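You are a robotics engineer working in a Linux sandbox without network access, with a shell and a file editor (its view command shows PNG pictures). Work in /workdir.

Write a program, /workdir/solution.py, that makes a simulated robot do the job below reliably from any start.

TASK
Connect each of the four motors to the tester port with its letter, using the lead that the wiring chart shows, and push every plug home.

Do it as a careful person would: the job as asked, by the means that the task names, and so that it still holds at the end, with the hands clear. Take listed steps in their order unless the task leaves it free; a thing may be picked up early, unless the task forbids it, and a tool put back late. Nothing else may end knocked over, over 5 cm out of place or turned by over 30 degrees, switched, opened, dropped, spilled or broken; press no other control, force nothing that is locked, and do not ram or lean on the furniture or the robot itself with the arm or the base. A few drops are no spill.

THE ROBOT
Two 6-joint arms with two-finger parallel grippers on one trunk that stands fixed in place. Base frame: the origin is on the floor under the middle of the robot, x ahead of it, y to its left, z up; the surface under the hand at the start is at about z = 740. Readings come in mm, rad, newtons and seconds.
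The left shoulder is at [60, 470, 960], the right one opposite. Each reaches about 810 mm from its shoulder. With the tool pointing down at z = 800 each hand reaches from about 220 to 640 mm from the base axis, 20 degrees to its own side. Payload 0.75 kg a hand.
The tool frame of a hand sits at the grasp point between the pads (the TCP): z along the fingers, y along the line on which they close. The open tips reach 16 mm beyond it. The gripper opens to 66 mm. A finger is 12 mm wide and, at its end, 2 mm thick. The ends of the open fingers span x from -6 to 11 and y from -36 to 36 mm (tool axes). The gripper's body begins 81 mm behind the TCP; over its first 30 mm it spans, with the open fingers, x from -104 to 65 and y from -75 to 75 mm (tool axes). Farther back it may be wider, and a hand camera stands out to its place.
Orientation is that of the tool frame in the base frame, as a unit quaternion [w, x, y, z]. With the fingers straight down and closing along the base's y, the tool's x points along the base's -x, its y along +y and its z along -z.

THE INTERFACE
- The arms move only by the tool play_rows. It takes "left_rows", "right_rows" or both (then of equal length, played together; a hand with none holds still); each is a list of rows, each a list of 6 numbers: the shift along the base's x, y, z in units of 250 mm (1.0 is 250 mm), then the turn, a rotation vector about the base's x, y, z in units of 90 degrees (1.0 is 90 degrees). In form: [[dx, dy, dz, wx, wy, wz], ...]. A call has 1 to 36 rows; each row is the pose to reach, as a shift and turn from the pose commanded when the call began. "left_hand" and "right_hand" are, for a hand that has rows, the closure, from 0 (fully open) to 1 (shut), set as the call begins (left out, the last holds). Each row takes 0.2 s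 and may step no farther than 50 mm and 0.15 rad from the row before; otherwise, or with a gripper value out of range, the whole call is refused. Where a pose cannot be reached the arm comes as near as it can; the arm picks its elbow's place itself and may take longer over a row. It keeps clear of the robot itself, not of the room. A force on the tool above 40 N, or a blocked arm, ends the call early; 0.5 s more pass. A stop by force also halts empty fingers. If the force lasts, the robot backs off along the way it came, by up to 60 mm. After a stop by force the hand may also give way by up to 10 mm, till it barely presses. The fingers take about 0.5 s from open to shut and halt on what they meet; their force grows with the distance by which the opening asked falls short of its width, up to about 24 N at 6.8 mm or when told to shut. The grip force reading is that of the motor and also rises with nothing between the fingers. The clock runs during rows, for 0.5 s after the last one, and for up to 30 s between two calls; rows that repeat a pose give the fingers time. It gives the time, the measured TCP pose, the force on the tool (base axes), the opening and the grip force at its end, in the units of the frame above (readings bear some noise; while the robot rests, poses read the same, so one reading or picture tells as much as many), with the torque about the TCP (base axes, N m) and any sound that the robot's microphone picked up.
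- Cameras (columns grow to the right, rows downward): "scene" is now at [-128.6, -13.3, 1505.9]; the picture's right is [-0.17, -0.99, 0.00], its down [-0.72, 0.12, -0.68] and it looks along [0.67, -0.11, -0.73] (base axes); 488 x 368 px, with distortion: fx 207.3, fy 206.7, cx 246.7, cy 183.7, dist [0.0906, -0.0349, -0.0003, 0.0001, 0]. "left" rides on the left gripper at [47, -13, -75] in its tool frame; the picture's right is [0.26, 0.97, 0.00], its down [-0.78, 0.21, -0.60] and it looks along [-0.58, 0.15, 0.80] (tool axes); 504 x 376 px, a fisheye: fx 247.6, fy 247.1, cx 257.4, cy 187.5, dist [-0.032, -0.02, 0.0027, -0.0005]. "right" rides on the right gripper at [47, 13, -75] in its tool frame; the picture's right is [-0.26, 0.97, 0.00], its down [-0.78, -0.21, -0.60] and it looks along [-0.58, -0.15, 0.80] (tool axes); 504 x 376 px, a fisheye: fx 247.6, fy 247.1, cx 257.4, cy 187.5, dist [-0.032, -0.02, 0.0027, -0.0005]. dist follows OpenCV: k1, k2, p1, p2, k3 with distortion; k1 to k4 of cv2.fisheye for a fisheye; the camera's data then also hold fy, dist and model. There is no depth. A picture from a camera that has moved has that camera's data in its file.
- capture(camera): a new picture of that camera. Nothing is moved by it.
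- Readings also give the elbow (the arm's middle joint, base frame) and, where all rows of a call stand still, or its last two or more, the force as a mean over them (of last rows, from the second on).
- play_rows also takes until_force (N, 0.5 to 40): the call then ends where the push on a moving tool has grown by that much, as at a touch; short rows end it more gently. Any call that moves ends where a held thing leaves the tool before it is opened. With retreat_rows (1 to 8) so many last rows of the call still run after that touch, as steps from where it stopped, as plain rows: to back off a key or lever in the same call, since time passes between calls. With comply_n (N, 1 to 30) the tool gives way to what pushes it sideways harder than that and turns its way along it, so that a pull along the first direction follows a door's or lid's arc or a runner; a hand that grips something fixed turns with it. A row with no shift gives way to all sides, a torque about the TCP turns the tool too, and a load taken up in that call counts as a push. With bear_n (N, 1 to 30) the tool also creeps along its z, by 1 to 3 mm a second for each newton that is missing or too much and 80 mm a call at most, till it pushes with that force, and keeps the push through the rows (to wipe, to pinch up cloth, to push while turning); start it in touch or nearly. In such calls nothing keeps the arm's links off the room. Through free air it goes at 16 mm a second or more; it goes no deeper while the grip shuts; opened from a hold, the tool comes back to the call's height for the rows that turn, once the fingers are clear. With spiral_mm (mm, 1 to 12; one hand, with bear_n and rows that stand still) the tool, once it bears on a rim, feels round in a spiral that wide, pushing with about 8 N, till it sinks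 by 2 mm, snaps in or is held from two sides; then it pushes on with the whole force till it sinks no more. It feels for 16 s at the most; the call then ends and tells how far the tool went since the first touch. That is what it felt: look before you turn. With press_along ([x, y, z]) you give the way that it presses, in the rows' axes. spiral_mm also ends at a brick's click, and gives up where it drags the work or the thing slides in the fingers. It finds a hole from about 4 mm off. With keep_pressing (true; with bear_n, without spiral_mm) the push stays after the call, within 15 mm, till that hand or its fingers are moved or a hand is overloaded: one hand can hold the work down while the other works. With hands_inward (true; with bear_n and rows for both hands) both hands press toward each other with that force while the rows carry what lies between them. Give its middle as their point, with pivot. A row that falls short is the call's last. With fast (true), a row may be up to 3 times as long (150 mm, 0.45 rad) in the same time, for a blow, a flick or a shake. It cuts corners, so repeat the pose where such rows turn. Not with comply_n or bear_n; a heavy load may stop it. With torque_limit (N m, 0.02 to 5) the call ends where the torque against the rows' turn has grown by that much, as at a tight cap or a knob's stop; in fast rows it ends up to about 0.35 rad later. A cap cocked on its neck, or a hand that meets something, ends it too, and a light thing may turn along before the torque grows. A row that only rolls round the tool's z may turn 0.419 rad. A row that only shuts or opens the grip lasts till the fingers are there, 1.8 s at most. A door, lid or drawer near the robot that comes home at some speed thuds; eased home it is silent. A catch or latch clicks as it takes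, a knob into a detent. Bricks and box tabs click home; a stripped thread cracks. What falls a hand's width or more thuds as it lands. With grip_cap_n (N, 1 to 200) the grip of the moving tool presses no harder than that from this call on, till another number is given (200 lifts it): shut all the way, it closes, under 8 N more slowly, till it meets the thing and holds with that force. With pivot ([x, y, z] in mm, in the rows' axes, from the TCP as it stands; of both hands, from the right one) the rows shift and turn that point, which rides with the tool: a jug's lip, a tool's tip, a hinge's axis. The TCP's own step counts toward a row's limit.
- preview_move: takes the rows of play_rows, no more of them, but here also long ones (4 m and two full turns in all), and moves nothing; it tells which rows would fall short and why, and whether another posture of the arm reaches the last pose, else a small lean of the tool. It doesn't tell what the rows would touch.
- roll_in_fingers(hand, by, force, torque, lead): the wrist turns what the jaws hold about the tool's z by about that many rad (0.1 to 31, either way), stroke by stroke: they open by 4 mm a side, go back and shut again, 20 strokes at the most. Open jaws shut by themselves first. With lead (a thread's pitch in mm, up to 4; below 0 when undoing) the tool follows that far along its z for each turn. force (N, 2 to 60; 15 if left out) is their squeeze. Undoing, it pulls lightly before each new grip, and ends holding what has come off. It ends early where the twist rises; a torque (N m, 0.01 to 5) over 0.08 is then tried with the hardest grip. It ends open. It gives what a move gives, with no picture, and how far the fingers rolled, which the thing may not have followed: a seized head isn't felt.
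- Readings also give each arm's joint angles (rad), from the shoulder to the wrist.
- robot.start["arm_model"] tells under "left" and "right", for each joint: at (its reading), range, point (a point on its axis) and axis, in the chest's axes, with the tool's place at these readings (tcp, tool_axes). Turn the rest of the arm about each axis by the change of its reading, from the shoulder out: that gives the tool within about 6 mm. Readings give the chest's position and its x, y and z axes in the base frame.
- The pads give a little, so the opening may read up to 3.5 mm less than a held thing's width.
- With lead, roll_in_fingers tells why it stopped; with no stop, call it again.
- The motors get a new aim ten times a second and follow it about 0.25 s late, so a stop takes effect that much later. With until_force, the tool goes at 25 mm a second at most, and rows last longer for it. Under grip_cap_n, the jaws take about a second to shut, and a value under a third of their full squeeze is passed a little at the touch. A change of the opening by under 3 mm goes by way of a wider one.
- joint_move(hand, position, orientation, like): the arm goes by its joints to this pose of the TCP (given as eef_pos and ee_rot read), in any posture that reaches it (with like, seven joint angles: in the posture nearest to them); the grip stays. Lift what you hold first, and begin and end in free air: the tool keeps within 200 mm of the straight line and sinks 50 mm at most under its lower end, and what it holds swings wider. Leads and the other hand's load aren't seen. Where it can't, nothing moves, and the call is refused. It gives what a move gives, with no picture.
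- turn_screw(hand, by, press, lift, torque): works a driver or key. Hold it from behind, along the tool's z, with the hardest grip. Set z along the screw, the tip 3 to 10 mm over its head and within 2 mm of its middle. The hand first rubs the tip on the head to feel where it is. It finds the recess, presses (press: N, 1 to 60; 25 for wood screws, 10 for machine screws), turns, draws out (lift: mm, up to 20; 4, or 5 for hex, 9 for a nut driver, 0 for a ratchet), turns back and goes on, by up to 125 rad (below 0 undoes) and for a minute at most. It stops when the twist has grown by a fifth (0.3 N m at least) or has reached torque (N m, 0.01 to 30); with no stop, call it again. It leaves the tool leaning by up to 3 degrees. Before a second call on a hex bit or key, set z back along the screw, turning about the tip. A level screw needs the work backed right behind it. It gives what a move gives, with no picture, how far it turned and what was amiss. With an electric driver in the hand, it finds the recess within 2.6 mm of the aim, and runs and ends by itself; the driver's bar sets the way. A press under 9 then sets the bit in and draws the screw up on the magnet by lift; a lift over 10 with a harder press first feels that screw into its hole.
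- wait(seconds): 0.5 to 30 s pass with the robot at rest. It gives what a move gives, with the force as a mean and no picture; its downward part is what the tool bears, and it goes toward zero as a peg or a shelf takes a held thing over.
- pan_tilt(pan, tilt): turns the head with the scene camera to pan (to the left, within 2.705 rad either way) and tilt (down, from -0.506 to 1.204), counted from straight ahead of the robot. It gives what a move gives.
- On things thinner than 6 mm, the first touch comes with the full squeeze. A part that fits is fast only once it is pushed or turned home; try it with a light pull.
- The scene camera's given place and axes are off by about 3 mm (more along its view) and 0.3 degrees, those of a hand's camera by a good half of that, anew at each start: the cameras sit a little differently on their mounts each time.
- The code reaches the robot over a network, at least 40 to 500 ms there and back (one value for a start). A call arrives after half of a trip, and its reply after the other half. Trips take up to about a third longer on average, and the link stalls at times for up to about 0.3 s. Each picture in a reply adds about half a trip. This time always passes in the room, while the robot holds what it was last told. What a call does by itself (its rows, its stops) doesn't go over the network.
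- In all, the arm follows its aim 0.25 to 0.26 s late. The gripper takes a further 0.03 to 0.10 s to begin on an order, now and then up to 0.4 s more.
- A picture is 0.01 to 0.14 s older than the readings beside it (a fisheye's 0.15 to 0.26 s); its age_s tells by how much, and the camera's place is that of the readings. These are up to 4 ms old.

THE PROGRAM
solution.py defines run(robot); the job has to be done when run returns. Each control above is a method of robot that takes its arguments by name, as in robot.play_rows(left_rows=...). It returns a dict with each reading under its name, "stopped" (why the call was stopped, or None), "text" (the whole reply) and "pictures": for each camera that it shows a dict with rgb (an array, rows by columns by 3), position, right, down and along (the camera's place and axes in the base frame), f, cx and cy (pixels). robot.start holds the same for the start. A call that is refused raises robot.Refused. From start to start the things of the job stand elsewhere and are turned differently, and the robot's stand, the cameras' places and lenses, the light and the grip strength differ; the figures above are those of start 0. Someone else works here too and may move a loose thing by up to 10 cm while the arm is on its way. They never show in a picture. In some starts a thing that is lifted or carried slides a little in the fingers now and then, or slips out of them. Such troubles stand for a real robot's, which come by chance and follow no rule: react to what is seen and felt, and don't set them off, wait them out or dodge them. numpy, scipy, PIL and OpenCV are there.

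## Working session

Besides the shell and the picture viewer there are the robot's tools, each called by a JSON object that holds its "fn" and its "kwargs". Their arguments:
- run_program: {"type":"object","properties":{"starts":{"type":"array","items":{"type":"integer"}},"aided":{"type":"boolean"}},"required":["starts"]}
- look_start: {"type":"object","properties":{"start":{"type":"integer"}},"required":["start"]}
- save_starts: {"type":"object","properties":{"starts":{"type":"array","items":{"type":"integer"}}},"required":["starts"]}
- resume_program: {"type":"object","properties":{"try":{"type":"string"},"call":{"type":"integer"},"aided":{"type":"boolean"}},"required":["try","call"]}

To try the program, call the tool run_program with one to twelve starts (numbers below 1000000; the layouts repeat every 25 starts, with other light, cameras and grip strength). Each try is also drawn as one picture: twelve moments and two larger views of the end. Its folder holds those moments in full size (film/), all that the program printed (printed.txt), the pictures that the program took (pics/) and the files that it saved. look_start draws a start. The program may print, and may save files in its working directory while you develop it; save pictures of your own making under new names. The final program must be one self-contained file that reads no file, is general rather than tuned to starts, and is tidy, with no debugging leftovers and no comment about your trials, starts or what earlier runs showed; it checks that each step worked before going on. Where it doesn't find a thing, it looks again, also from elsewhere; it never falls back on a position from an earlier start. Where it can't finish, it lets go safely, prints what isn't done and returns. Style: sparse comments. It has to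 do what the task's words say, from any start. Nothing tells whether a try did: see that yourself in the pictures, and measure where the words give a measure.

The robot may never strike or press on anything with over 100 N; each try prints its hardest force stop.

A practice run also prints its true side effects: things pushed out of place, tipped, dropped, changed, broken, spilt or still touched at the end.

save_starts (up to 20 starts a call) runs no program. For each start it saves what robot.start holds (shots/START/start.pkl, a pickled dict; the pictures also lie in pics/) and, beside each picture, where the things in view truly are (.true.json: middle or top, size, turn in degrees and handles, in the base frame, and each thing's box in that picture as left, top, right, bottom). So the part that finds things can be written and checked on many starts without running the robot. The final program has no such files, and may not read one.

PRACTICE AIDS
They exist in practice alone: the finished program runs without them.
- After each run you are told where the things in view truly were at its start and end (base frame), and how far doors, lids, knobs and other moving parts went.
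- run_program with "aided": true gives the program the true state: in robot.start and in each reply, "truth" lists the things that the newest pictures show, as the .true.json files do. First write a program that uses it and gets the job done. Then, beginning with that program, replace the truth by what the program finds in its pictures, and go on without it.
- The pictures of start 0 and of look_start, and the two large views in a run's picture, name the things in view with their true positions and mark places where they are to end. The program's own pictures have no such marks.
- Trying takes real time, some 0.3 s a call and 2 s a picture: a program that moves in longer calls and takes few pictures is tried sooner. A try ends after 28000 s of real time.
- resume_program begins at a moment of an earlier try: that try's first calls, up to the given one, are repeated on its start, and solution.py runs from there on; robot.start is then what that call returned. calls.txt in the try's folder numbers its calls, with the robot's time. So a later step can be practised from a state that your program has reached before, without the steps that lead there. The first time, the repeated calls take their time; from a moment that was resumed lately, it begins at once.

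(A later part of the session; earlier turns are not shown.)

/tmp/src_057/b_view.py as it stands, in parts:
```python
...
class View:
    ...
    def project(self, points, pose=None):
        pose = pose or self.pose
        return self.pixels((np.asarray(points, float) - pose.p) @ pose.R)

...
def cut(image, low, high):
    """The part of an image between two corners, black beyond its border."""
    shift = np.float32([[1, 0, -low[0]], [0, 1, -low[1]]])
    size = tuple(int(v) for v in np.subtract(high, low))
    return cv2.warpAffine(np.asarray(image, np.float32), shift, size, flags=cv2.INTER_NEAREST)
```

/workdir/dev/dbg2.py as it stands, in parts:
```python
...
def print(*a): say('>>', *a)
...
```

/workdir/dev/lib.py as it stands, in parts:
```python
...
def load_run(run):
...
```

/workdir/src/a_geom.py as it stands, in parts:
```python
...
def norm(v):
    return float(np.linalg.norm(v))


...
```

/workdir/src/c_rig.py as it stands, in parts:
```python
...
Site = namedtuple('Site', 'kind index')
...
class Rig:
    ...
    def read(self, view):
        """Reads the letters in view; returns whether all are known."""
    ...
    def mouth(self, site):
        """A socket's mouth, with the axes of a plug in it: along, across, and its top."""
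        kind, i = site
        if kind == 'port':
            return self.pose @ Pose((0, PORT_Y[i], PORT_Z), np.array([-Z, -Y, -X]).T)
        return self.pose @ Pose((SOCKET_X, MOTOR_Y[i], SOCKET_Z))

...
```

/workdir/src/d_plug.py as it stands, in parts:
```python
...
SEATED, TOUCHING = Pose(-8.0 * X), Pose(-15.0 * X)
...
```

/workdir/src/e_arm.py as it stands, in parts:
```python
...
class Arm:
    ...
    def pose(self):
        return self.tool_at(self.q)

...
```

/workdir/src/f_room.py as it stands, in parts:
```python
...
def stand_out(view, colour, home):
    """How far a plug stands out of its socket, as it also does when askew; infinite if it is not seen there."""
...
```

```bash
cd /workdir && cat src/z_job.py
```

```text
ARCHES = [30 * Z, 70 * Z, 50 * Z - 60 * X, 110 * Z - 40 * X, 80 * Z - 130 * X, 0 * Z]
# A hand that pushes gives way toward the robot's middle, so it aims off the mouth: outward and to the plug's top.
AIM = {'motor': (2.2, 0.8), 'port': (1.7, 1.1)}
# Each try at a socket: the gap before the push, a further offset from that aim, and the width of the spiral.
TRIES = [(2.5, (0, 0), 4), (3.5, (-0.6, 1.0), 6), (3.5, (0.8, -0.8), 4), (3, (0.6, 1.2), 5), (3, (-1.1, -0.8), 7)]
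PROUD = 1.5
# Places of the left hand in the rig's axes, with its yaw and pitch; the right hand mirrors them.
RIG_VIEWS = [(-120, 60, 135, 0, 42), (-115, 165, 105, 0, 45), (-100, 70, 120, 0, 25), (-125, 20, 140, -10, 40),
             (-130, 130, 130, -20, 25), (-120, 210, 100, -15, 35), (-150, 110, 150, 0, 35), (-90, 110, 110, 10, 20)]
CHART_VIEWS = [(-190, 140, 260, -22, 15), (-160, 140, 270, -36, 15), (-160, 160, 250, -10, 15),
               (-220, 200, 300, -30, 15)]
SEAT_VIEWS = [(-150, 110, 150, 0, 35), (-120, 190, 170, 0, 25), (-160, 30, 140, 0, 40)]


class Job:
    def __init__(self, robot):
        self.robot = robot
        self.arms = [Arm(robot, 'left'), Arm(robot, 'right')]
        self.rig = self.room = self.planner = None
        self.held = self.bench = None
        self.grasps, self.missed, self.rechecked = {}, [], []

    def do(self):
        self.locate_rig()
        for arm in self.arms:
            self.calibrate(arm)
        if len(self.rig.letters) < len(SITES):
            raise Mishap('the letters on the motors and ports could not be read')
        self.planner = Planner(self.arms, self.room, self.read_wiring())
        idle = 0
        for _ in range(50):
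            step = None
            try:
                if self.all_seated() or any(arm.heard_pop for arm in self.arms):
                    if self.inspect() and self.all_seated():
                        return
                    continue
                step = next(filter(self.permitted, self.planner.steps(self.survey(idle))), None)
            except Mishap as mishap:
                print(f'while looking: {mishap}')
            idle = 0 if step else idle + 1
            if step:
                self.attempt(step)
            elif idle > 4:
                raise Mishap('no remaining plug can be found or reached')
        raise Mishap('too many tries have failed')

    def all_seated(self):
        return len(self.room.seated) == len(SITES)

    def name(self, site):
        return f'{site.kind} {self.rig.letters[site]}'

    def route(self, arm, goal, flipped=False, low=False):
        load = self.held[1] if self.held else None

        def clearance(tool):
            return self.room.clearance(tool, arm.opening, load) if self.room else 99
        wanted, options = min(25, clearance(arm.pose) - 1, clearance(goal) - 1), []
        for arch in ARCHES[-1:] * low + ARCHES:
            path = arm.sweep(goal, arch, flipped)
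            if min(arm.chain.margin(q, flipped != arm.flipped) for q in path) > min(0.03, arm.chain.margin(arm.q)):
                options.append((min(clearance(arm.tool_at(q)) for q in path), path))
                if options[-1][0] >= wanted:
                    break
        room, path = max(options, key=first, default=(0, None))
        return path if path and room >= min(6, wanted) else None

    def travel(self, arm, goal, opening=None, **manner):
        for _ in range(2):
            if path := self.route(arm, goal, **manner):
                with suppress(Shortfall):
                    return arm.follow(path, 22 if self.held else 36, opening)
        raise Mishap(f'there is no clear way for the {arm.side} hand')

    def park(self, arm, variant=0):
        """Lifts a hand to where it is out of the way and overlooks its half of the mat."""
        lane = self.bench.lane(self.planner.queue(self.bench)[0]) if self.bench and not self.all_seated() else 400
        perches = [(np.clip(lane, 330, 395), 240, 990, 95), (330, 280, 1030, 95), (420, 210, 990, 110)]
        x, y, z, yaw = perches[variant % 3]
        middle = self.rig.pose.p[1] if self.rig else 0
        goal = pointing((x, arm.sign * y + 0.7 * middle, z), -arm.sign * yaw, -15)
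        if norm(arm.pose.p - goal.p) > 15:
            self.travel(arm, goal, OPEN)

    def locate_rig(self):
        for arm in self.arms:
            self.park(arm)
        for variant, pan in enumerate((0, 0.25, -0.25)):
            for arm in self.arms:
                self.park(arm, variant)
            self.robot.pan_tilt(pan=pan, tilt=0.85)
            view = View(self.robot.capture(camera='scene')['pictures']['scene'])
            view.balance(lattice((250, -250, TABLE), (450, 250, TABLE), 10))
            if pose := find_rig(view):
                self.rig = Rig(pose)
                self.room = Room(self.rig)
                return
        raise Mishap('the motors and the tester were not found')

    def viewpoints(self, arm, views):
        goals = [self.rig.pose @ pointing((x, arm.sign * y, z), arm.sign * yaw, pitch) for x, y, z, yaw, pitch in views]
        return [goal for goal in goals if leeway(arm, goal) > 0.1]

    def calibrate(self, arm):
        """Shows the rig to a hand's camera from several sides, and reads the letters meanwhile."""
        fixes = 0
        for goal in self.viewpoints(arm, RIG_VIEWS):
            self.travel(arm, goal, OPEN)
            view = arm.look(self.rig)
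            if arm.fix(view, self.rig, rough=fixes < 2):
                fixes += 1
                if self.rig.read(view):
                    arm.fix(view, self.rig)
            unread = arm is self.arms[-1] and len(self.rig.letters) < len(SITES)
            if fixes >= 3 and not unread:
                break
        self.park(arm)
        if fixes < 2:
            raise Mishap(f'the {arm.side} camera does not recognise the rig')

    def read_wiring(self):
        evidence = {colour: np.zeros(4) for colour in LEADS}
        for arm in self.arms:
            for goal in self.viewpoints(arm, CHART_VIEWS):
                self.travel(arm, goal, OPEN)
                for colour, scores in read_chart(arm.look(self.rig), self.rig).items():
                    evidence[colour] = max(evidence[colour], scores, key=distinctness)
                if letters := assign(list(evidence.values())):
                    print('chart:', ', '.join(f'{colour} lead for {letter}' for colour, letter in zip(LEADS, letters)))
                    return dict(zip(LEADS, letters))
            self.park(arm)
        raise Mishap('the wiring chart could not be read')

    def see(self, arm):
        view = arm.look(self.rig)
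        if self.held:
            plug = arm.pose @ self.held[1].inv()
            view.hide([plug(BODY), plug(NOSE), plug(BOOT)], 5)
        arm.fix(view, self.rig)
        return view

    def survey(self, variant):
        for arm in self.arms:
            self.park(arm, variant)
        self.bench = Bench(self.room, [self.see(arm) for arm in self.arms])
        self.sort_out()
        return self.bench

    def sort_out(self):
        """Looks closely at the crossings of the next lead, since lifting it from under another would kink that."""
        covers = self.planner.covers = {}
        while (colour := self.planner.queue(self.bench)[0]) not in covers and not self.planner.begun(colour):
            covers[colour] = set()
            for place in self.bench.contacts(colour):
                if view := self.close_up(place):
                    covers[colour] |= set(filter(self.room.unplugged, overlying(view, colour, place)))

    def close_up(self, place):
        """A picture from close above a place on the mat, or None."""
        arms = sorted(self.arms, key=lambda arm: -arm.sign * place[1])
        for (yaw, pitch), arm in product([(90, 0), (60, 5), (0, 10)], arms):
            over = pointing(place, -arm.sign * yaw, pitch)
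            goal = over.shifted(-165 * unit(over.R @ arm.mount.R[:, 2] - 0.6 * Z)) @ Pose(-arm.mount.p)
            if leeway(arm, goal) > 0.1 and self.room.clearance(goal, OPEN) > 15 and self.reaches(arm, goal):
                self.travel(arm, goal, OPEN)
                view = self.see(arm)
                self.park(arm)
                return view

    def reaches(self, arm, goal, *beyond):
        """Whether the room and the robot's own body leave the hand a way there."""
        path = self.route(arm, goal)
        return bool(path) and arm.would_reach(path + [arm.joints_for(pose) for pose in beyond])

    def permitted(self, step):
        tool = step.place @ hold(*step.grasp[1:])
        return self.reaches(step.grasp.arm, hover(tool), tool.shifted(-6 * X))

    def attempt(self, step):
        arm = step.grasp.arm
        self.planner.history.append(step)
        try:
            if not self.take(step):
                self.planner.setbacks.append(step)
                return self.lay_down(arm, self.tipped(arm, step.place if step.site else step.spot))
            if not step.site:
                return self.lay_down(arm, step.spot, step.by_cable)
            if step.spot:
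                arm.move(step.spot @ self.held[1], pace=15)
            self.insert(arm, step.site, step.place(-TRAIL * X))
            self.grasps[step.site] = arm, hold(step.grasp.tilt)
            self.make_sure(step.site)
        except Mishap as mishap:
            print(f'{step.colour} lead: {mishap}')
            self.planner.setbacks.append(step)
            self.recover(arm, step.place)

    def take(self, step):
        """Grips and lifts a plug or its cable; false if the plug turns out to have lain on its edge."""
        grasp, place = step.grasp, step.place
        arm, grip = grasp.arm, hold(*grasp[1:])
        self.travel(arm, hover(place @ grip), AJAR)
        for _ in range(3):
            view = self.see(arm)
            arm.tips_found = arm.tips_found or arm.find_tips(view)
            expected, place = place, (locate_cable if step.by_cable else locate_plug)(view, step.colour, place)
            if place is None:
                raise Mishap('it is no longer where it was seen')
            if not self.planner.can_take(grasp, place, 0.02, 3.5):
                raise Mishap('it cannot be taken as it lies')
            if norm(place.p - expected.p) < 12 and abs(wrapped(heading(place) - heading(expected))) < 20 * DEG:
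                break
            arm.move(hover(place @ grip))
        low, high = CABLE_WIDTH if step.by_cable else np.add(PLUG_WIDTH, (0, abs(grasp.lean) / 7))
        crowded = not step.by_cable and crowding(view, step.colour, place) > 15
        for rise in (3, 5) if crowded else (0, 3.5):
            if arm.opening < AJAR - 3:
                self.let_go(arm)
            arm.approach((place @ grip).shifted(rise * Z), 14 * Z, 1.5)
            arm.stay(opening=SHUT)
            width = arm.opening
            if width < high or step.by_cable:
                break
        rolled = not (step.by_cable or crowded) and ROLLED_WIDTH[0] < width < ROLLED_WIDTH[1]
        if not (low < width < high or rolled):
            raise Mishap(f'the fingers closed to {width} mm')
        self.held = step.colour, hold(grasp.tilt, 0, grasp.lean / 2) if step.site else grip
        arm.move(arm.pose.shifted((DRAG if step.by_cable else LIFT) * Z), pace=12)
        return low < width < high

    def tipped(self, arm, spot):
        """A way to put down a plug that lay on its edge so that it falls flat."""
        grip, way = self.held[1], (-1) ** len(self.planner.history)
        for lean in way * np.array([45, -45, 37, -37, 25, -25]) * DEG:
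            tipped = spot.shifted(5 * Z) @ Pose(0 * X, rot(X * lean))
            tool = tipped @ grip
            if leeway(arm, tool, tool.shifted(LIFT * Z)) > 0.05 and self.room.clearance(tool, AJAR) > 3:
                return tipped
        return spot

    def lay_down(self, arm, spot, low=False):
        tool = spot @ self.held[1]
        self.travel(arm, tool.shifted((DRAG if low else LIFT) * Z), low=low)
        arm.move(tool.shifted(0.5 * Z), pace=8)
        self.let_go(arm)
        arm.move(arm.pose.shifted(45 * Z), pace=15)

    def let_go(self, arm):
        arm.stay(opening=AJAR)
        self.held = None

    def study_grip(self, arm, site):
        """Measures how the plug sits in the fingers, and where the hand is."""
        colour, grip = self.held
        view = self.see(arm)
        pose, length = fit_plug(view, colour, arm.pose @ grip.inv(), (3, 2, 3, 4, 6, 3))
        if length < 40:
            raise Mishap('the plug does not sit in the fingers as it should')
        self.held = colour, pose.inv() @ arm.pose
        if not self.planner.can_insert(arm, site, self.held[1], 0.02):
            raise Mishap('the plug has shifted too far in the fingers')
        return self.held[1]

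    def insert(self, arm, site, origin):
        colour, grip = self.held
        mouth = self.rig.mouth(site)
        axis = mouth.R[:, 0]
        anchor = self.planner.anchor(colour)
        origin = tail(anchor) if anchor else origin
        flipped = site.kind == 'port' and winding(arm, standoff(mouth, grip), origin) > np.pi
        self.travel(arm, standoff(mouth, grip), flipped=flipped)
        for _ in range(4):
            run_in, offset, spiral = TRIES[self.missed.count(site) % len(TRIES)]
            outward, upward = np.add(AIM[site.kind], offset)
            aim = mouth @ TOUCHING @ Pose((0, outward * arm.sign * mouth.R[1, 1], upward))
            grip = self.study_grip(arm, site)
            arm.move(aim @ Pose(-8 * X) @ grip, pace=12)
            grip = self.study_grip(arm, site)
            if arm.approach(aim @ Pose(-run_in * X) @ grip, -9 * axis, 0.4, arm.inch) < 1:
                self.push(arm, site, spiral)
            if 'snap' in arm.reply.get('heard', ''):
                self.room.seated[site] = colour
                return self.back_off(arm)
            self.missed.append(site)
            arm.move(arm.pose.shifted(-15 * axis), standoff(mouth, grip), pace=10)
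        raise Mishap(f'the plug did not go into {self.name(site)}')

    def push(self, arm, site, spiral):
        arm.stay(bear_n=15, spiral_mm=spiral, press_along=self.rig.mouth(site).R[:, 0].tolist())

    def back_off(self, arm):
        self.let_go(arm)
        arm.move(arm.pose @ Pose(-45 * Z), pace=12)

    def make_sure(self, site):
        """With the open hand close behind a plug: pushes it home if it stands out, then leaves its cable's loop."""
        (arm, grip), colour, home = self.grasps[site], self.room.seated[site], self.rig.mouth(site) @ SEATED
        for tolerance in (PROUD, 2 * PROUD):
            out = stand_out(self.see(arm), colour, home)
            if not tolerance < out < 8:
                break
            tool = home @ Pose(-out * X) @ grip
            arm.approach(tool, -14 * tool.R[:, 2], 1.0)
            arm.stay(opening=SHUT)
            if PLUG_WIDTH[0] < arm.opening < PLUG_WIDTH[1]:
                self.push(arm, site, 2)
                arm.sync()
            self.back_off(arm)
        arm.move(arm.pose @ Pose(-55 * Z), pace=20)

    def measure_seats(self):
        """How far each plug that was pushed home now stands out, by the view that is kindest to it."""
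        out = dict.fromkeys(self.room.seated, np.inf)
        for arm in self.arms:
            for goal in self.viewpoints(arm, SEAT_VIEWS):
                if sites := [site for site in out if out[site] > PROUD and (site.index < 2) == (arm.sign > 0)]:
                    self.travel(arm, goal, OPEN)
                    view = self.see(arm)
                    for site in sites:
                        home = self.rig.mouth(site) @ SEATED
                        out[site] = min(out[site], stand_out(view, self.room.seated[site], home))
                    self.park(arm)
        return out

    def inspect(self):
        """Sees to plugs that a cable has tugged at; tells whether all were found home."""
        for arm in self.arms:
            self.park(arm)
            arm.heard_pop = False
        amiss = {site: out for site, out in self.measure_seats().items()
                 if out > PROUD * (1 + self.rechecked.count(site))}
        for site, out in amiss.items():
            print(f'{self.room.seated[site]} lead: no longer home in {self.name(site)}')
            if out > 8:
                del self.room.seated[site]
                continue
            self.rechecked.append(site)
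            arm, grip = self.grasps[site]
            behind = self.rig.mouth(site) @ SEATED @ grip @ Pose(-45 * Z)
            try:
                self.travel(arm, behind @ Pose(-55 * Z), AJAR + 7)
                arm.move(behind, pace=15)
                self.make_sure(site)
                self.park(arm)
            except Mishap as mishap:
                print(f'at {self.name(site)}: {mishap}')
                self.recover(arm)
        return not amiss

    def recover(self, arm, place=None):
        """Lays what the hand still holds back in its place, or else before the tester, and lifts the hand clear."""
        for spot in (place, place, place and lying(self.rig.pose(-170 * X), heading(place))):
            try:
                if self.held and arm.opening > 0.8:
                    self.lay_down(arm, spot.shifted(8 * Z))
                else:
                    self.let_go(arm)
                    arm.move((arm.pose @ Pose(-20 * Z)).shifted(20 * Z), pace=12)
                return self.park(arm)
            except Mishap as mishap:
                print(f'while backing out: {mishap}')
        self.held = None

    def report(self):
        seated = self.room.seated if self.room else {}
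        for site in SITES if self.planner else []:
            print(f'{self.name(site)}:', f'{seated[site]} lead' if site in seated else 'NOT connected')
        if not self.planner:
            print('no motor is connected')


def run(robot):
    job = Job(robot)
    try:
        job.do()
    except (Mishap, robot.Refused) as trouble:
        print(f'stopping: {trouble}')
    for arm in job.arms:
        with suppress(Mishap):
            job.park(arm)
    job.report()
```

```bash
cd /workdir && cat dev/t66.py; for r in 057 058 059; do python3 dev/t66.py $r 2>&1 | cut -c1-400; done
```

```text
exec(open('/workdir/dev/t63.py').read().split("np.set_printoptions")[0])
for kind in ('port','motor'):
  for hand in 'LR':
    v=[r for r in rows if r[0].startswith(kind) and r[1]==hand and r[5]==1]
    s=1 if hand=='L' else -1
    a=0 if kind=='port' else 2
    off=[r for r in v if max(abs(r[9][a]),abs(r[9][1]))>1.5 or not r[10]]
    print(kind,hand,len(v),'straight',len(v)-len(off),' (x or z, outward):',' '.join(f"({r[9][a]:.1f},{s*r[9][1]:.1f}){'' if r[10] else 'F'}" for r in off))
port L 18 straight 7  (x or z, outward): (2.3,-0.9)F (-4.4,0.4)F (-1.5,-3.0)F (-4.9,-0.3) (-4.0,0.0) (-5.1,-0.3) (-4.9,0.6) (-0.9,2.3) (-5.0,0.0) (-0.7,-2.0) (-3.5,-0.2)
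port R 12 straight 7  (x or z, outward): (-2.1,-1.9) (-2.0,-2.2) (0.0,-2.0) (1.2,0.8)F (-0.9,-2.7)
motor L 14 straight 13  (x or z, outward): (0.8,-1.7)
motor R 14 straight 14  (x or z, outward): 
port L 27 straight 21  (x or z, outward): (-1.7,1.5) (0.7,1.1)F (-0.8,-2.0) (-1.6,-0.7) (-5.2,-2.4) (-1.9,1.9)
port R 21 straight 20  (x or z, outward): (-2.6,-2.0)
motor L 24 straight 23  (x or z, outward): (4.7,-0.3)F
motor R 24 straight 24  (x or z, outward): 
port L 23 straight 14  (x or z, outward): (-3.5,1.9) (-3.1,-3.3)F (0.6,-2.5)F (-3.2,1.3)F (-5.2,0.0) (-4.1,0.0) (-4.5,0.2) (-5.4,2.1) (-0.8,1.8)
port R 27 straight 25  (x or z, outward): (-3.9,2.1) (-0.8,-1.6)
motor L 24 straight 21  (x or z, outward): (0.7,-1.9) (7.4,-2.7)F (-9.6,-0.8)F
motor R 24 straight 22  (x or z, outward): (-0.5,-0.2)F (1.6,0.6)
```

```bash
cd /workdir && ls runs/060_start111 runs | head -30; grep -n -i "out\b\|stand\|proud" runs/060_start111/trace.txt | cut -c1-200 | head -40; cat dev/dbg2.py | head -80
```

```text
runs:
002_start1
003_start0
004_start0
005_start0
006_start0
007_start0
007_start3
008_start0
009_start0
009_start3
010_start0
011_start0
012_start0
013_start0
014_start0
015_start12
015_start2
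016_start12
017_start12
018_start2
019_start12
020_start2
021_start12
022_start2
023_start12
023_start2
024_start0
024_start1
024_start3
42:[65 124s]   out green [507. 298. 778.] 0.2 []
61:[90 168s]   out green [542. 107. 783.] -0.1 []
81:[128 223s]   out yellow [507. -40. 778.] -0.2 []
100:[159 274s]   out yellow [542.  31. 783.] 0.2 []
123:[198 338s]   out red [507. 216. 778.] 1.0 []
142:[224 379s]   out red [542. 145. 783.] 0.9 []
161:[253 421s]   out blue [ 507. -122.  778.] -0.3 []
180:[281 469s]   out blue [542.  69. 783.] -0.6 []
182:[288 490s]   out green [507. 298. 778.] 0.2 []
183:[288 490s]   out green [542. 107. 783.] 0.1 []
184:[288 490s]   out red [507. 216. 778.] -1.1 []
185:[288 490s]   out red [542. 145. 783.] -0.5 []
187:[291 501s]   out yellow [507. -40. 778.] -0.6 []
188:[291 501s]   out yellow [542.  31. 783.] 0.2 []
189:[291 501s]   out blue [ 507. -122.  778.] -1.0 []
190:[291 501s]   out blue [542.  69. 783.] 0.7 []


# ---- development tracing ----
import pickle, time, traceback, sys, types
np.set_printoptions(suppress=True, linewidth=190, precision=1)
LOG = []
class Spy:
    def __init__(s, robot):
        s._r = robot; s.start = robot.start; s.Refused = robot.Refused; s.truth = robot.start.get('truth'); s.n = 0; s.t = 0
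        LOG.append(('start', {}, robot.start))
    def __getattr__(s, name):
        def call(**kw):
            try: r = getattr(s._r, name)(**kw); s.n += 1
            except s.Refused as e: say('  ! REFUSED', name, str(e)[:100]); raise
            if r.get('truth') is not None: s.truth = r['truth']
            s.t = r.get('time_s', s.t)
            LOG.append((name, kw, r))
            known = ('time_s', 'left_', 'right_', 'chest', 'head pan', 'left joints', 'right joints', 'taken', 'stops so')
            ex = [l[:200] for l in r.get('text', '').split('\n') if l and not l.startswith(known)]
            if ex and not (name == 'preview_move' and 'short' not in ex[0]): say('  !', name, ex)
            return r
        return call
SPY = None
TRACE = open('trace.txt', 'w')
_print = print
def say(*a): _print(f'[{SPY.n} {SPY.t:.0f}s]', *a, file=TRACE, flush=True)
def print(*a): say('>>', *a)
def hd(p): return np.r_[p.p, heading(p) / DEG].round().astype(int).tolist()
def tp(colour): return [(*map(int, t['centre']), int((t['yaw'] + 270) % 360 - 180), t['tilt']) for t in SPY.truth or [] if t['name'] == colour + ' motor plug']
def df(a, b):
    d = (b.inv() @ a).minus(Pose((0, 0, 0))); return np.r_[d[:3], d[3:] / DEG]
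VIEWS = []
def wrap(owner, name, after=None, before=None):
    f = owner[name] if isinstance(owner, dict) else getattr(owner, name)
    def g(*a, **k):
        pre = before(*a, **k) if before else None
        r = f(*a, **k)
        if after: after(r, pre, *a, **k)
        return r
    owner.__setitem__(name, g) if isinstance(owner, dict) else setattr(owner, name, g)
G = globals()
def _fix(r, pre, arm, view, rig, **k):
    d = arm.pose.minus(pre); say('  fix', arm.side, len(r), np.r_[d[:3], d[3:] / DEG])
    VIEWS.append((len(LOG) - 1, arm.side, view.pose.p, view.pose.R, arm.pose.p, arm.pose.R, arm.opening, view.white))
wrap(Arm, 'fix', _fix, lambda arm, *a, **k: arm.pose)
wrap(Arm, 'find_tips', lambda r, pre, arm, v: say('  tips', r, arm.error[9:12]))
def _ap(r, pre, arm, g, run_up, w, *a):
    q = arm.joints_for(g); u = unit(run_up); out = []
    for name, kw, rep in LOG[pre + 2::2]:
        a = Arm.__new__(Arm); a.heard_pop = False; a.side, a.chain, a.error = arm.side, arm.chain, arm.error; a.note(rep); m = a.pose.p - g.p
        out.append(round(norm(m - u * (m @ u)), 1))
    say('  approach', out, arm.pose.p - g.p, 'F', np.array(arm.reply[arm.side + '_contact_force']))
wrap(Arm, 'approach', _ap, lambda *a: SPY.n)
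wrap(Arm, 'stay', lambda r, pre, arm, **k: say('  stay', {a: b for a, b in k.items() if a != 'press_along'}, 'opening', arm.opening, 'moved', arm.pose.p - pre.p), lambda arm, **k: arm.pose)
wrap(G, 'find_rig', lambda r, pre, v: say('rig', r and hd(r)))
wrap(G, 'fit_plug', lambda r, pre, v, c, prior, sp, *a, **k: sp[1] > 0.6 and sp[5] != 9 and say('  fit', r[1], df(r[0], prior), 'at', r[0].p, tp(c)))
wrap(G, 'crowding', lambda r, pre, v, c, p: norm(p.p - v.pose.p) < 190 and say('  crowding', int(r)))
wrap(G, 'stand_out', lambda r, pre, v, c, h: say('  out', c, h.p.round(), round(r, 1), tp(c)))
wrap(G, 'overlying', lambda r, pre, v, c, p: say('  over', c, p.round(), r))
def _bench(r, pre, b, c):
    if not pre: say('  bench', c, [(round(float(p.score), 2), hd(p.pose)) for p in r], tp(c))
wrap(Bench, 'plugs', _bench, lambda b, c: c in b.found)
def _att(job, step):
    keep(job)
    say('STEP', step.colour, 'CABLE' * step.by_cable, hd(step.place), step.grasp.arm.side, step.grasp[1:], step.site and job.name(step.site), step.spot and hd(step.spot))
wrap(Job, 'attempt', None, _att)
_m = sys.modules['solmod'] = types.ModuleType('solmod')
for _k, _c in list(G.items()):
    if isinstance(_c, type) and _c.__module__ == __name__: _c.__module__ = 'solmod'; setattr(_m, _k, _c)
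SAVED = {}
def keep(job):
    SAVED[SPY.n] = pickle.dumps(dict(arms=[{k: v for k, v in a.__dict__.items() if k != 'robot'} for a in job.arms], rig=job.rig.pose, letters=job.rig.letters,
                                     seated=job.room.seated, wiring=job.planner.wiring))
_run = run
def run(robot):
    global SPY
    SPY = Spy(robot); t0 = time.process_time()
    try:
        _run(SPY)
    except Exception:
```

```bash
cd /workdir && cat src/f_room.py
```

```text
HOUSING = np.vstack([lattice((-27, -75, -111), (27, 75, -81), 15), lattice((35, -30, -100), (70, 30, -68), 15),
                     lattice((-104, -30, -150), (-45, 30, -108), 20), lattice((-45, -45, -240), (45, 45, -111), 30)])
FINGER_SKIN = np.array([(x, y, z) for z in [*range(16, -30, -4), *range(-30, -82, -10)]
                        for x0, x1, *ys in [[np.interp(-z, -FINGER[:, 0], column) for column in FINGER.T[1:]]]
                        for x in np.linspace(x0, x1, 4) for y in ys])
DECK = np.array([(-300, -700, 0), (174, 700, 838)])
SLACK = 330


def hold(tilt, twist=0, lean=0):
    """The tool in the axes of a lying plug that it grips by the sides, its fingers tilted toward the nose."""
    R = rot(Z * twist * DEG) @ rot(X * lean * DEG) @ rot(-Y * tilt * DEG) @ DOWN
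    height = 4.5 * abs(R[2, 0]) + 6 * abs(R[2, 1]) - 4
    return Pose([R[0, 2] - 4.5, 0, height] - R @ [2.5, 0, 16], R)


def stretch(points):
    """Where to pinch a piece of cable that these points outline, or None if they form no thin line."""
    if len(points) < 7:
        return None
    spread, axes = np.linalg.eigh(np.cov(points[:, :2].T))
    if spread[0] > 6 or spread[1] < 45:
        return None
    return lying(points.mean(0), np.arctan2(axes[1, 1], axes[0, 1])) @ Pose((4.5, 0, -2.5))


def locate_cable(view, colour, expected):
    grid = expected(lattice((-20, -14, -1), (11, 14, -1), 1))
    found = stretch(grid[view.sample(view.share(colour), view.project(grid)) > 0.5])
    if found and found.R[:, 0] @ expected.R[:, 0] < 0:
        return found @ Pose(-9 * X, rot(np.pi * Z))
    return found


def locate_plug(view, colour, expected):
    found = find_plugs(view, colour, expected.p[:2] - 30, expected.p[:2] + 30)
    if not found or found[0][0] < 0.7:
        return None
    pose, length = fit_plug(view, colour, found[0][1], (5, 5, 1.5, 1, 1, 8))
    pose = pose if length > 30 else found[0][1]
    return lying(pose.p, heading(pose)).shifted(Z * np.clip(pose.p[2] - TABLE - 6, -0.5, 3))


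def stand_out(view, colour, home):
    """How far a plug stands out of its socket, as it also does when askew; infinite if it is not seen there."""
    pose, length = fit_plug(view, colour, home, (4, 0.5, 0.5, 2, 2, 2))
    zone = view.silhouette([pose(BODY)]) & view.clear
    if length < 30 or zone.sum() < 40 or view.share(colour)[zone].mean() < 0.4:
        return np.inf
    askew, length = fit_plug(view, colour, home, (4, 2, 1, 2, 4, 9))
    _, pitch, yaw = np.abs(rotvec(home.R.T @ askew.R)) / DEG
    return -home.inv()(pose.p)[0] + 0.25 * max(yaw - 5, pitch - 7, 0) * (length > 55)


def crowding(view, colour, pose):
    """The area, in square mm, of other leads that seem to lie where the fingers will take a plug."""
    zone = view.silhouette([pose(corners((-14, -13, -5), (7, 13, 6)))]) & view.clear
    others = sum(view.share(other)[zone] for other in LEADS if other != colour)
    return (others > 0.4).sum() * (norm(pose.p - view.pose.p) / view.f[0]) ** 2


def overlying(view, colour, place):
    """The leads that lie on this one near a place: they fill the breaks in its line."""
    grid = lattice(place - [75, 75, 0], place + [75, 75, 0], 0.75).reshape(201, 201, 3)
    shares = {lead: view.sample(view.share(lead) * view.clear, view.project(grid)) for lead in LEADS}
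    count, labels = cv2.connectedComponents(np.uint8(shares.pop(colour) > 0.45))
    pieces = [piece for i in range(1, count) if len(piece := np.argwhere(labels == i)) > 40]
    found = set()
    for a, b in combinations(pieces, 2):
        distances, nearest = cKDTree(b).query(a)
        i = distances.argmin()
        across = tuple(np.linspace(a[i], b[nearest[i]], 20).round().astype(int).T)
        found |= {other for other, share in shares.items() if distances[i] < 70 and share[across].mean() > 0.2}
    return found


def gap(points, pose, low, high):
    """How far the nearest of the points is from a box."""
    local = pose.inv()(points)
    return np.linalg.norm(np.maximum(np.maximum(low - local, local - high), 0), axis=1).min()


class Room:
    """What the hands have to keep clear of."""

    def __init__(self, rig):
        self.rig, self.seated = rig, {}
        boxes = [((-38, -100, 0), (36, 100, PORT_Z)), ((62, -400, 0), (300, 400, 300))]
        for y in MOTOR_Y:
            boxes += [((LABEL_X, y - 25, 0), (23, y + 25, 68)), ((SOCKET_X, y - 11, 30), (0, y + 11, 46)),
                      ((-24, y - 24, 68), (24, y + 24, 94))]
        self.fixed = [(rig.pose, *np.array(box)) for box in boxes] + [(Pose((0, 0, 0)), *DECK)]

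    def unplugged(self, colour):
        return 2 - list(self.seated.values()).count(colour)

    def seated_plugs(self):
        return [self.rig.mouth(site) @ SEATED for site in self.seated]

    def loops(self, point):
        """How far a point lies within the loop of each finished lead; negative outside."""
        x, y, _ = self.rig.pose.inv()(point)
        ends = {(colour, kind): (MOTOR_Y if kind == 'motor' else PORT_Y)[i]
                for (kind, i), colour in self.seated.items()}
        depths = {}
        for colour in (colour for colour in LEADS if not self.unplugged(colour)):
            motor, port = ends[colour, 'motor'], ends[colour, 'port']
            span, along = abs(motor - port), (y - port) * np.sign(motor - port)
            sag = np.sqrt(max(SLACK ** 2 - span ** 2, 1)) / 2
            depths[colour] = min(x + sag - 20, span - along + 10, unit([span / 2, sag]) @ [x, along] + 10)
        return depths

    def snag(self, point, goal=None):
        """Positive if a plug lifted from here on its way to the goal would hook a finished lead with its cable."""
        staying = {} if goal is None else self.loops(goal)
        return max((depth for colour, depth in self.loops(point).items() if staying.get(colour, 0) <= 0), default=-99)

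    def clearance(self, tool, opening, load=None):
        """The room left round a hand, and round the plug that it carries by this hold."""
        skin = FINGER_SKIN + Y * opening / 2
        slim = tool(np.vstack([skin, skin * [1, -1, 1]] + ([load.inv()(np.vstack([NOSE, BODY]))] if load else [])))
        bulky = tool(HOUSING)
        boxes = self.fixed + [(plug, BODY_LOW - [6, 0, 0], BODY_HIGH + [6, 0, 0]) for plug in self.seated_plugs()]
        return min(bulky[:, 2].min() - TABLE - 4, *(min(gap(slim, *box), gap(bulky, *box) - 4) for box in boxes))


Plug = namedtuple('Plug', 'colour pose score')


class Bench:
    """The loose plugs and the cables on the mat."""
    LOW, HIGH, PITCH = np.array([170.0, -480]), np.array([540.0, 480]), 3.0

    def __init__(self, room, views):
        self.room, self.views, self.found = room, views, {}
        xs, ys = (np.arange(a, b, self.PITCH) for a, b in zip(self.LOW, self.HIGH))
        grid = np.dstack([*np.meshgrid(xs, ys), np.full((len(ys), len(xs)), TABLE + 3)])
        for view in views:
            view.hide([plug(BODY) for plug in room.seated_plugs()])
        uvs = [view.project(grid) for view in views]
        unseen = [~view.sees(grid) for view in views]
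        masks = {}
        for colour in LEADS:
            shares = [view.sample(view.share(colour), uv) for view, uv in zip(views, uvs)]
            maps = [share > np.maximum(0.17, cv2.dilate(share, np.ones((3, 3))) / 2) for share in shares]
            near = [cv2.dilate(np.uint8(m), np.ones((5, 5))) > 0 for m in maps]
            masks[colour] = np.any([m & ~u for m, u in zip(maps, unseen)], 0) & np.all(np.logical_or(near, unseen), 0)
        # Wide patches of colour, such as circuit boards, and what lies behind them are no leads.
        density = cv2.GaussianBlur(np.float32(np.any(list(masks.values()), 0)), (0, 0), 22 / self.PITCH)
        bulk = np.maximum.accumulate(cv2.dilate(np.uint8(density > 0.7), np.ones((17, 17))), 1) > 0
        self.bulk = cKDTree(grid[bulk])
        self.cables = {colour: grid[mask & ~bulk] for colour, mask in masks.items()}
        self.foreign = {colour: cKDTree(np.vstack([self.cables[other] for other in LEADS if other != colour]))
                        for colour in LEADS}

    def plugs(self, colour):
        if colour not in self.found:
            middle = self.room.rig.pose.p[1]
            found = sorted((Plug(colour, pose, score) for view in self.views
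                            for score, pose in find_plugs(view, colour, self.LOW, self.HIGH)
                            if score > 0.6 and self.bulk.query(pose.p)[0] > 5 and abs(pose.p[1] - middle) < 400),
                           key=lambda plug: -plug.score)
            distinct = [a for n, a in enumerate(found) if all(norm(a.pose.p - b.pose.p) > 24 for b in found[:n])]
            self.found[colour] = distinct[:self.room.unplugged(colour)]
        return self.found[colour]

    def on_mat(self, points):
        return points[np.abs(points[:, 1] - self.room.rig.pose.p[1]) < 280]

    def lane(self, colour):
        """How far ahead of the robot a lead lies."""
        points = self.on_mat(self.cables[colour])
        return np.median(points[:, 0]) if len(points) else 0

    def clutter(self, colour, pose, radius):
        """The area, in square mm, of other leads within a radius of a plug's middle."""
        return self.foreign[colour].query_ball_point(pose(-4.5 * X), radius, return_length=True) * self.PITCH ** 2

    def contacts(self, colour):
        """Places on the mat where a lead meets another one that is not yet connected."""
        points, places = self.cables[colour], []
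        others = [self.cables[other] for other in LEADS if other != colour and self.room.unplugged(other)]
        meeting = cKDTree(np.vstack(others + [0 * X])).query(points)[0] < 10
        points = self.on_mat(points[meeting])
        while len(points):
            near = np.linalg.norm(points - points[0], axis=1) < 90
            places.append((points[near].min(0) + points[near].max(0)) / 2)
            points = points[~near]
        return places

    def stretches(self, colour):
        """Places where a lead's cable lies straight and by itself."""
        points, found = self.on_mat(self.cables[colour]), []
        for point in points[::3]:
            pose = stretch(points[np.linalg.norm(points - point, axis=1) < 18])
            if pose and all(norm(pose.p - other.p) > 12 for other in found) and not self.clutter(colour, pose, 17):
                found.append(pose)
        return found
```

```bash
cd /workdir && ls runs/060_start111 runs/060_start111/film; sed -n 25,45p runs/060_start111/trace.txt | cut -c1-200; cat runs/060_start111/printed.txt | cut -c1-300 | tail
```

```text
runs/060_start111:
calls.txt
film
film.png
log.pkl
pics
printed.txt
solution.py
state.pkl
trace.txt
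views.pkl

runs/060_start111/film:
00_0s.png
01_18s.png
02_43s.png
03_63s.png
04_90s.png
05_130s.png
06_174s.png
07_220s.png
08_274s.png
09_326s.png
10_409s.png
11_506s.png
[41 75s]   bench green [(0.96, [402, 300, 746, 98]), (0.92, [490, -74, 746, -79])] []
[42 75s] STEP green  [402, 300, 746, 98] left (35, 0, 0) motor Y [272, 439, 791, 113]
[45 87s]   fix left 3 [ 0.2 -1.5 -3.4 -0.3  0.3 -0.3]
[45 87s]   tips True [ 0.1 -0.7 -1.1]
[45 87s]   fit 76 [-0.2  0.6  0.1  1.2 -0.   2.3] at [402.4 301.3 746.1] []
[45 87s]   crowding 0
[47 90s]   approach [0.7] [ 0.5 -0.5 -0.4] F [-3.6  2.   3. ]
[48 92s]   stay {'opening': 0} opening 16.0 moved [ 0.4 -0.2  0. ]
[52 102s]   fix left 6 [ 1.4  0.5 -0.6 -0.7  0.   1.2]
[52 102s]   fit 72 [-1.4 -0.1  2.1  0.6 -1.1  1.6] at [465.8 299.  805.1] []
[54 103s]   fix left 5 [-0.9 -2.2  1.2  0.2 -0.2 -0.6]
[54 103s]   fit 73 [-0.5 -0.1  0.1  0.1  0.2  0.1] at [492.2 298.8 780.8] []
[60 108s]   approach [1.6, 1.3, 0.1] [-1.  -0.   0.1] F [-10.    2.9   5. ]
[61 120s]   ! play_rows ['the left tool went since the first touch: [9.1, -2.0, 6.8]', 'heard: snap', 'stopped in row 3 (left hand): it sank and bears again, or is held from two sides; the commanded p
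[61 120s]   stay {'bear_n': 15, 'spiral_mm': 4} opening 16.0 moved [ 9.1 -2.5  7. ]
[62 122s]   stay {'opening': 26} opening 25.8 moved [-0.  0. -0.]
[65 124s]   fix left 7 [ 2.3  1.7 -2.3  0.1 -0.   0.2]
[65 124s]   out green [507. 298. 778.] 0.2 []
[68 130s]   fix left 10 [-0.5 -0.1  0.2 -0.1  0.1  0.2]
[69 130s]   fix right 9 [ 0.3 -0.1 -0.3  0.   0.1 -0. ]
[69 130s]   bench green [(0.91, [466, 97, 746, -34])] []
```

View /workdir/runs/060_start111/film.png

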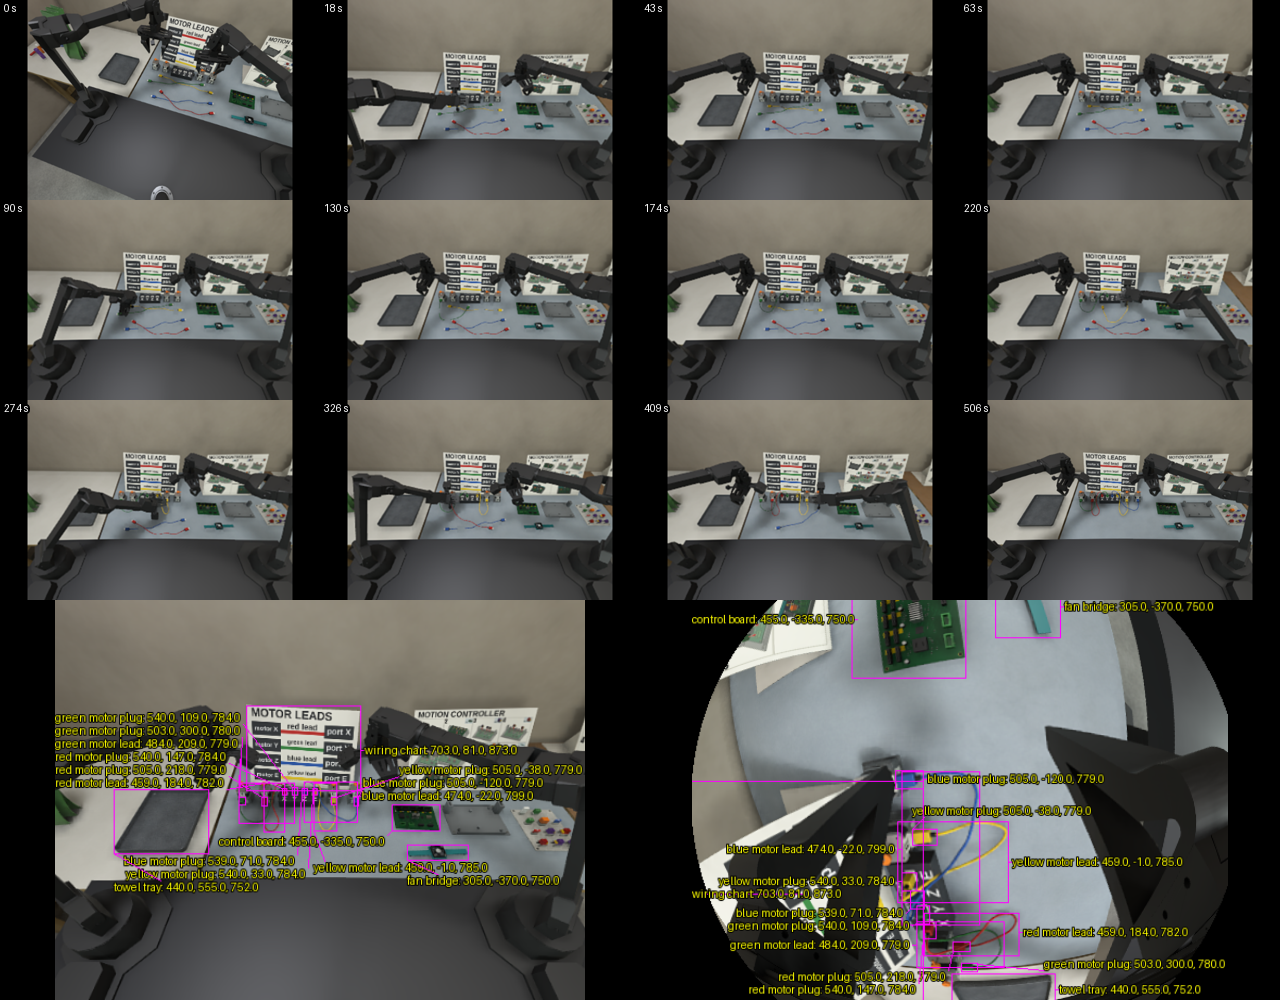

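```bash
cd /workdir && cat dev/t24.py; ls runs/060_start111/pics | tail -12; tail -12 runs/060_start111/trace.txt | cut -c1-200; cat src/d_plug.py | head -60
```

```text
# montage of survey/any views by call number:  t24.py run out scale cols calls...
exec(open('/workdir/dev/lib.py').read())
run,out,k,cols=sys.argv[1],sys.argv[2],float(sys.argv[3]),int(sys.argv[4])
LOG,views,S,rig=load_run(run)
ims=[]
for n in sys.argv[5:]:
    n=int(n); n=min(views,key=lambda m:abs(m-n)); v=views[n]
    im=big(v,k); im=np.ascontiguousarray(im[::-1,::-1]); cv2.putText(im,f'{n} {v.side}',(4,18),0,0.6,(0,255,255),1); ims.append(im)
while len(ims)%cols: ims.append(np.zeros_like(ims[0]))
cv2.imwrite(out,np.vstack([np.hstack(ims[i:i+cols]) for i in range(0,len(ims),cols)]))
299_left.json
299_left.png
306_left.json
306_left.png
308_left.json
308_left.png
320_left.json
320_left.png
328_left.json
328_left.png
331_right.json
331_right.png
[291 501s]   out yellow [542.  31. 783.] 0.2 []
[291 501s]   out blue [ 507. -122.  778.] -1.0 []
[291 501s]   out blue [542.  69. 783.] 0.7 []
[292 506s] >> motor Y: green lead
[292 506s] >> motor X: red lead
[292 506s] >> motor E: yellow lead
[292 506s] >> motor Z: blue lead
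[292 506s] >> port X: red lead
[292 506s] >> port Y: green lead
[292 506s] >> port Z: blue lead
[292 506s] >> port E: yellow lead
[292 506s] END cpu 45
# A plug's axes: x toward its nose, y across its width, z through its thickness.
BODY_LOW, BODY_HIGH, ROUNDING = np.array([-16.0, -8.1, -5.65]), np.array([7.0, 8.1, 5.65]), 0.5
NOSE_LOW, NOSE_HIGH = np.array([7.0, -6.2, -2.8]), np.array([15.0, 6.2, 2.8])
BOOT_LOW, BOOT_HIGH = np.array([-23.5, -3.0, -3.0]), np.array([-16.0, 3.0, 3.0])
BODY = corners(BODY_LOW, BODY_HIGH)
NOSE, BOOT = corners(NOSE_LOW, NOSE_HIGH), corners(BOOT_LOW, BOOT_HIGH)
STUB = corners((-36, -1.6, -2.6), (-24, 1.6, 0.6))
SEATED, TOUCHING = Pose(-8.0 * X), Pose(-15.0 * X)


def lying(place, heading):
    return Pose((place[0], place[1], TABLE + 6), rot(Z * heading))


def crosses(eye, points, low, high):
    """Whether the sight lines from the eye to the points pass through a box."""
    d = points - eye + 1e-9
    a, b = (low - eye) / d, (high - eye) / d
    enter, leave = np.minimum(a, b).max(-1), np.maximum(a, b).min(-1)
    return (enter < leave) & (enter < 1) & (leave > 0)


def sketch(view, pose, low, high):
    """Blurred silhouettes of a plug's body, lead, nose and boot in a box of the picture."""
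    size = tuple(int(v) for v in high - low)
    labels = np.zeros((size[1] * 3, size[0] * 3), np.uint8)
    parts = sorted(enumerate((BODY, STUB, NOSE, BOOT), 1),
                   key=lambda part: -norm(pose(part[1].mean(0)) - view.pose.p))
    for label, points in parts:
        uv = (view.project(pose(points)) - low) * 3 + 1
        cv2.fillConvexPoly(labels, cv2.convexHull(np.int32(np.clip(uv, -3000, 3000) * 8)), label, shift=3)
    layers = np.dstack([labels == i for i in (1, 2, 3, 4)]).astype(np.float32)
    return cv2.GaussianBlur(cv2.resize(layers, size, interpolation=cv2.INTER_AREA), (0, 0), 1.1)


def match_plug(view, colour, pose, slack):
    """Slides a plug of this pose by up to slack mm over the picture: best score and shift."""
    scale = view.f[0] / norm(pose.p - view.pose.p)
    uv = view.project(pose(np.vstack([NOSE, BODY, STUB])))
    rim, reach = int(2 + 4 * scale), int(1 + slack * scale)
    low, high = uv.min(0).astype(int) - rim - 1, uv.max(0).astype(int) + rim + 3
    if max(high - low) > 350:
        return 0.0, np.zeros(2)
    shrink = max(1, int(scale))
    layers = sketch(view, pose, low, high)
    solid = np.uint8(layers[..., [0, 2, 3]].sum(2) > 0.3)
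    window = np.maximum(cv2.dilate(solid, np.ones((2 * rim + 1,) * 2)), layers[..., 1] > 0.1)
    shape = layers[..., 0] + 0.8 * layers[..., 1]
    seen, share, light = (cut(image, low - reach, high + reach) for image in
                          (view.clear, view.share(colour), view.rgb.min(2) / view.white.min()))

    def slide(image, kernel):
        return cv2.matchTemplate(image[::shrink, ::shrink], np.float32(kernel[::shrink, ::shrink]), cv2.TM_CCORR)
    share, area = share * seen, (shape[::shrink, ::shrink] ** 2).sum()
    expected = 0.8 * slide(seen, shape ** 2) + 0.2 * area
    score = 2 * slide(share, shape) / (expected + slide(share * share, window) + 1e-6)
    nose, boot = ((slide(np.minimum(light, 1.3) * seen, layers[..., i]) + 1.5) / (slide(seen, layers[..., i]) + 2)
                  for i in (2, 3))
    score *= 0.85 + 0.15 * np.clip(1.5 * (nose - boot), -1, 1)
    _, best, _, at = cv2.minMaxLoc(score)
```

```bash
cd /workdir && cat dev/lib.py | head -40; cat > /tmp/z.py <<'E'
exec(open('/workdir/dev/lib.py').read())
LOG,views,S,rig=load_run('060_start111')
ims=[]
for n,v in sorted(views.items()):
    if v.side!='left' or n<60: continue
    home=rig.mouth(Site('motor',0))@SEATED
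    d=norm(v.pose.p-home.p)
    uv=v.project(home.p[None])[0]
    if not(30<uv[0]<474 and 30<uv[1]<346) or d>260: continue
    out=stand_out(v,'green',home)
    print(n,round(d),uv.round(),out)
    r=int(45*v.f[0]/d)
    c=cut(v.rgb,uv.astype(int)-r,uv.astype(int)+r)
    im=cv2.resize(np.uint8(np.clip(c*(255 if c.max()<=3 else 1),0,255)),(360,360),interpolation=cv2.INTER_CUBIC)[:,:,::-1].copy()
    cv2.putText(im,f'{n} {out:.1f}',(4,18),0,0.6,(0,255,255),1); ims.append(im)
ims=ims[:8]
while len(ims)%4: ims.append(np.zeros_like(ims[0]))
cv2.imwrite('/tmp/z.png',np.vstack([np.hstack(ims[i:i+4]) for i in range(0,len(ims),4)]))
E
python3 /tmp/z.py
```

```text
import glob,pickle,json,time,sys
for _f in sorted(glob.glob('/workdir/src/[a-z]_*.py')): exec(compile(open(_f).read(),_f,'exec'))
np.set_printoptions(suppress=True,linewidth=170,precision=2)
def start(s): return pickle.load(open(f'/workdir/shots/{s}/start.pkl','rb'))
def truth(s):
    T={}
    for c in ['scene','left','right']:
        for t in json.load(open(f'/workdir/shots/{s}/pics/000_{c}.true.json'))['things']: T[(t['name'],tuple(t['centre']))]=t
    return list(T.values())
def rig_dy(s):
    for t in truth(s):
        if t['name']=='fan bridge': return t['centre'][1]+470
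    return {2:50,5:0,15:0,12:-50,1:100}.get(s)
def std_rig(dy):
    r=Rig(Pose((541.7,-11+dy,740)))
    for i in range(4): r.name(Site('port',i),'XYZE'[i]); r.name(Site('motor',i),'YXEZ'[i])
    return r
def draw_plug(im,view,pose,k=1,col=(255,0,255),off=(0,0)):
    for B in (corners(BODY_LOW,BODY_HIGH),NOSE,BOOT):
        uv=((view.project(pose(B))-off+.5)*k-.5)
        cv2.polylines(im,[cv2.convexHull(np.int32(uv*8))],True,col,1,cv2.LINE_AA,3)
def crop(v,c,half=50,k=6,gamma=0.6):
    off=np.int32(c)-half; im=cut(np.float32(255*(v.rgb/255)**gamma),off,off+2*half)
    return np.ascontiguousarray(np.uint8(np.clip(cv2.resize(im,None,fx=k,fy=k,interpolation=cv2.INTER_CUBIC),0,255))[...,::-1]),off

import types
def load_run(run):
    m=sys.modules['solmod']=types.ModuleType('solmod')
    for k,c in list(globals().items()):
        if isinstance(c,type): setattr(m,k,c)
    d=f'/workdir/runs/{run}/'
    LOG=pickle.load(open(d+'log.pkl','rb')); V=pickle.load(open(d+'views.pkl','rb')); S={k:pickle.loads(v) for k,v in pickle.load(open(d+'state.pkl','rb')).items()}
    s0=S[min(S)]; rig=Rig(s0['rig'])
    for site,l in s0['letters'].items(): rig.name(site,l)
    views={}
    for n,side,cp,cR,tp,tR,op,white in V:
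        v=View(LOG[n][2]['pictures'][side]); v.pose=Pose(cp,cR); v.white=white; v.tool=Pose(tp,tR); v.opening=op; v.side=side; v.n=n
        v.hide([v.tool(p) for p in fingers(op)]); views[n]=v
    return LOG,views,S,rig
def big(v,k=2,gamma=0.7):
65 149 [256. 111.] 0.1720169802071041
135 248 [389. 212.] inf
185 186 [358. 177.] 0.22526138579183907
187 153 [385. 196.] 0.6493229381040351
198 175 [370. 153.] 3.5853681781524074
213 201 [ 42. 149.] 0.30866389682682893
224 195 [ 37. 138.] 0.9682289704576306
```

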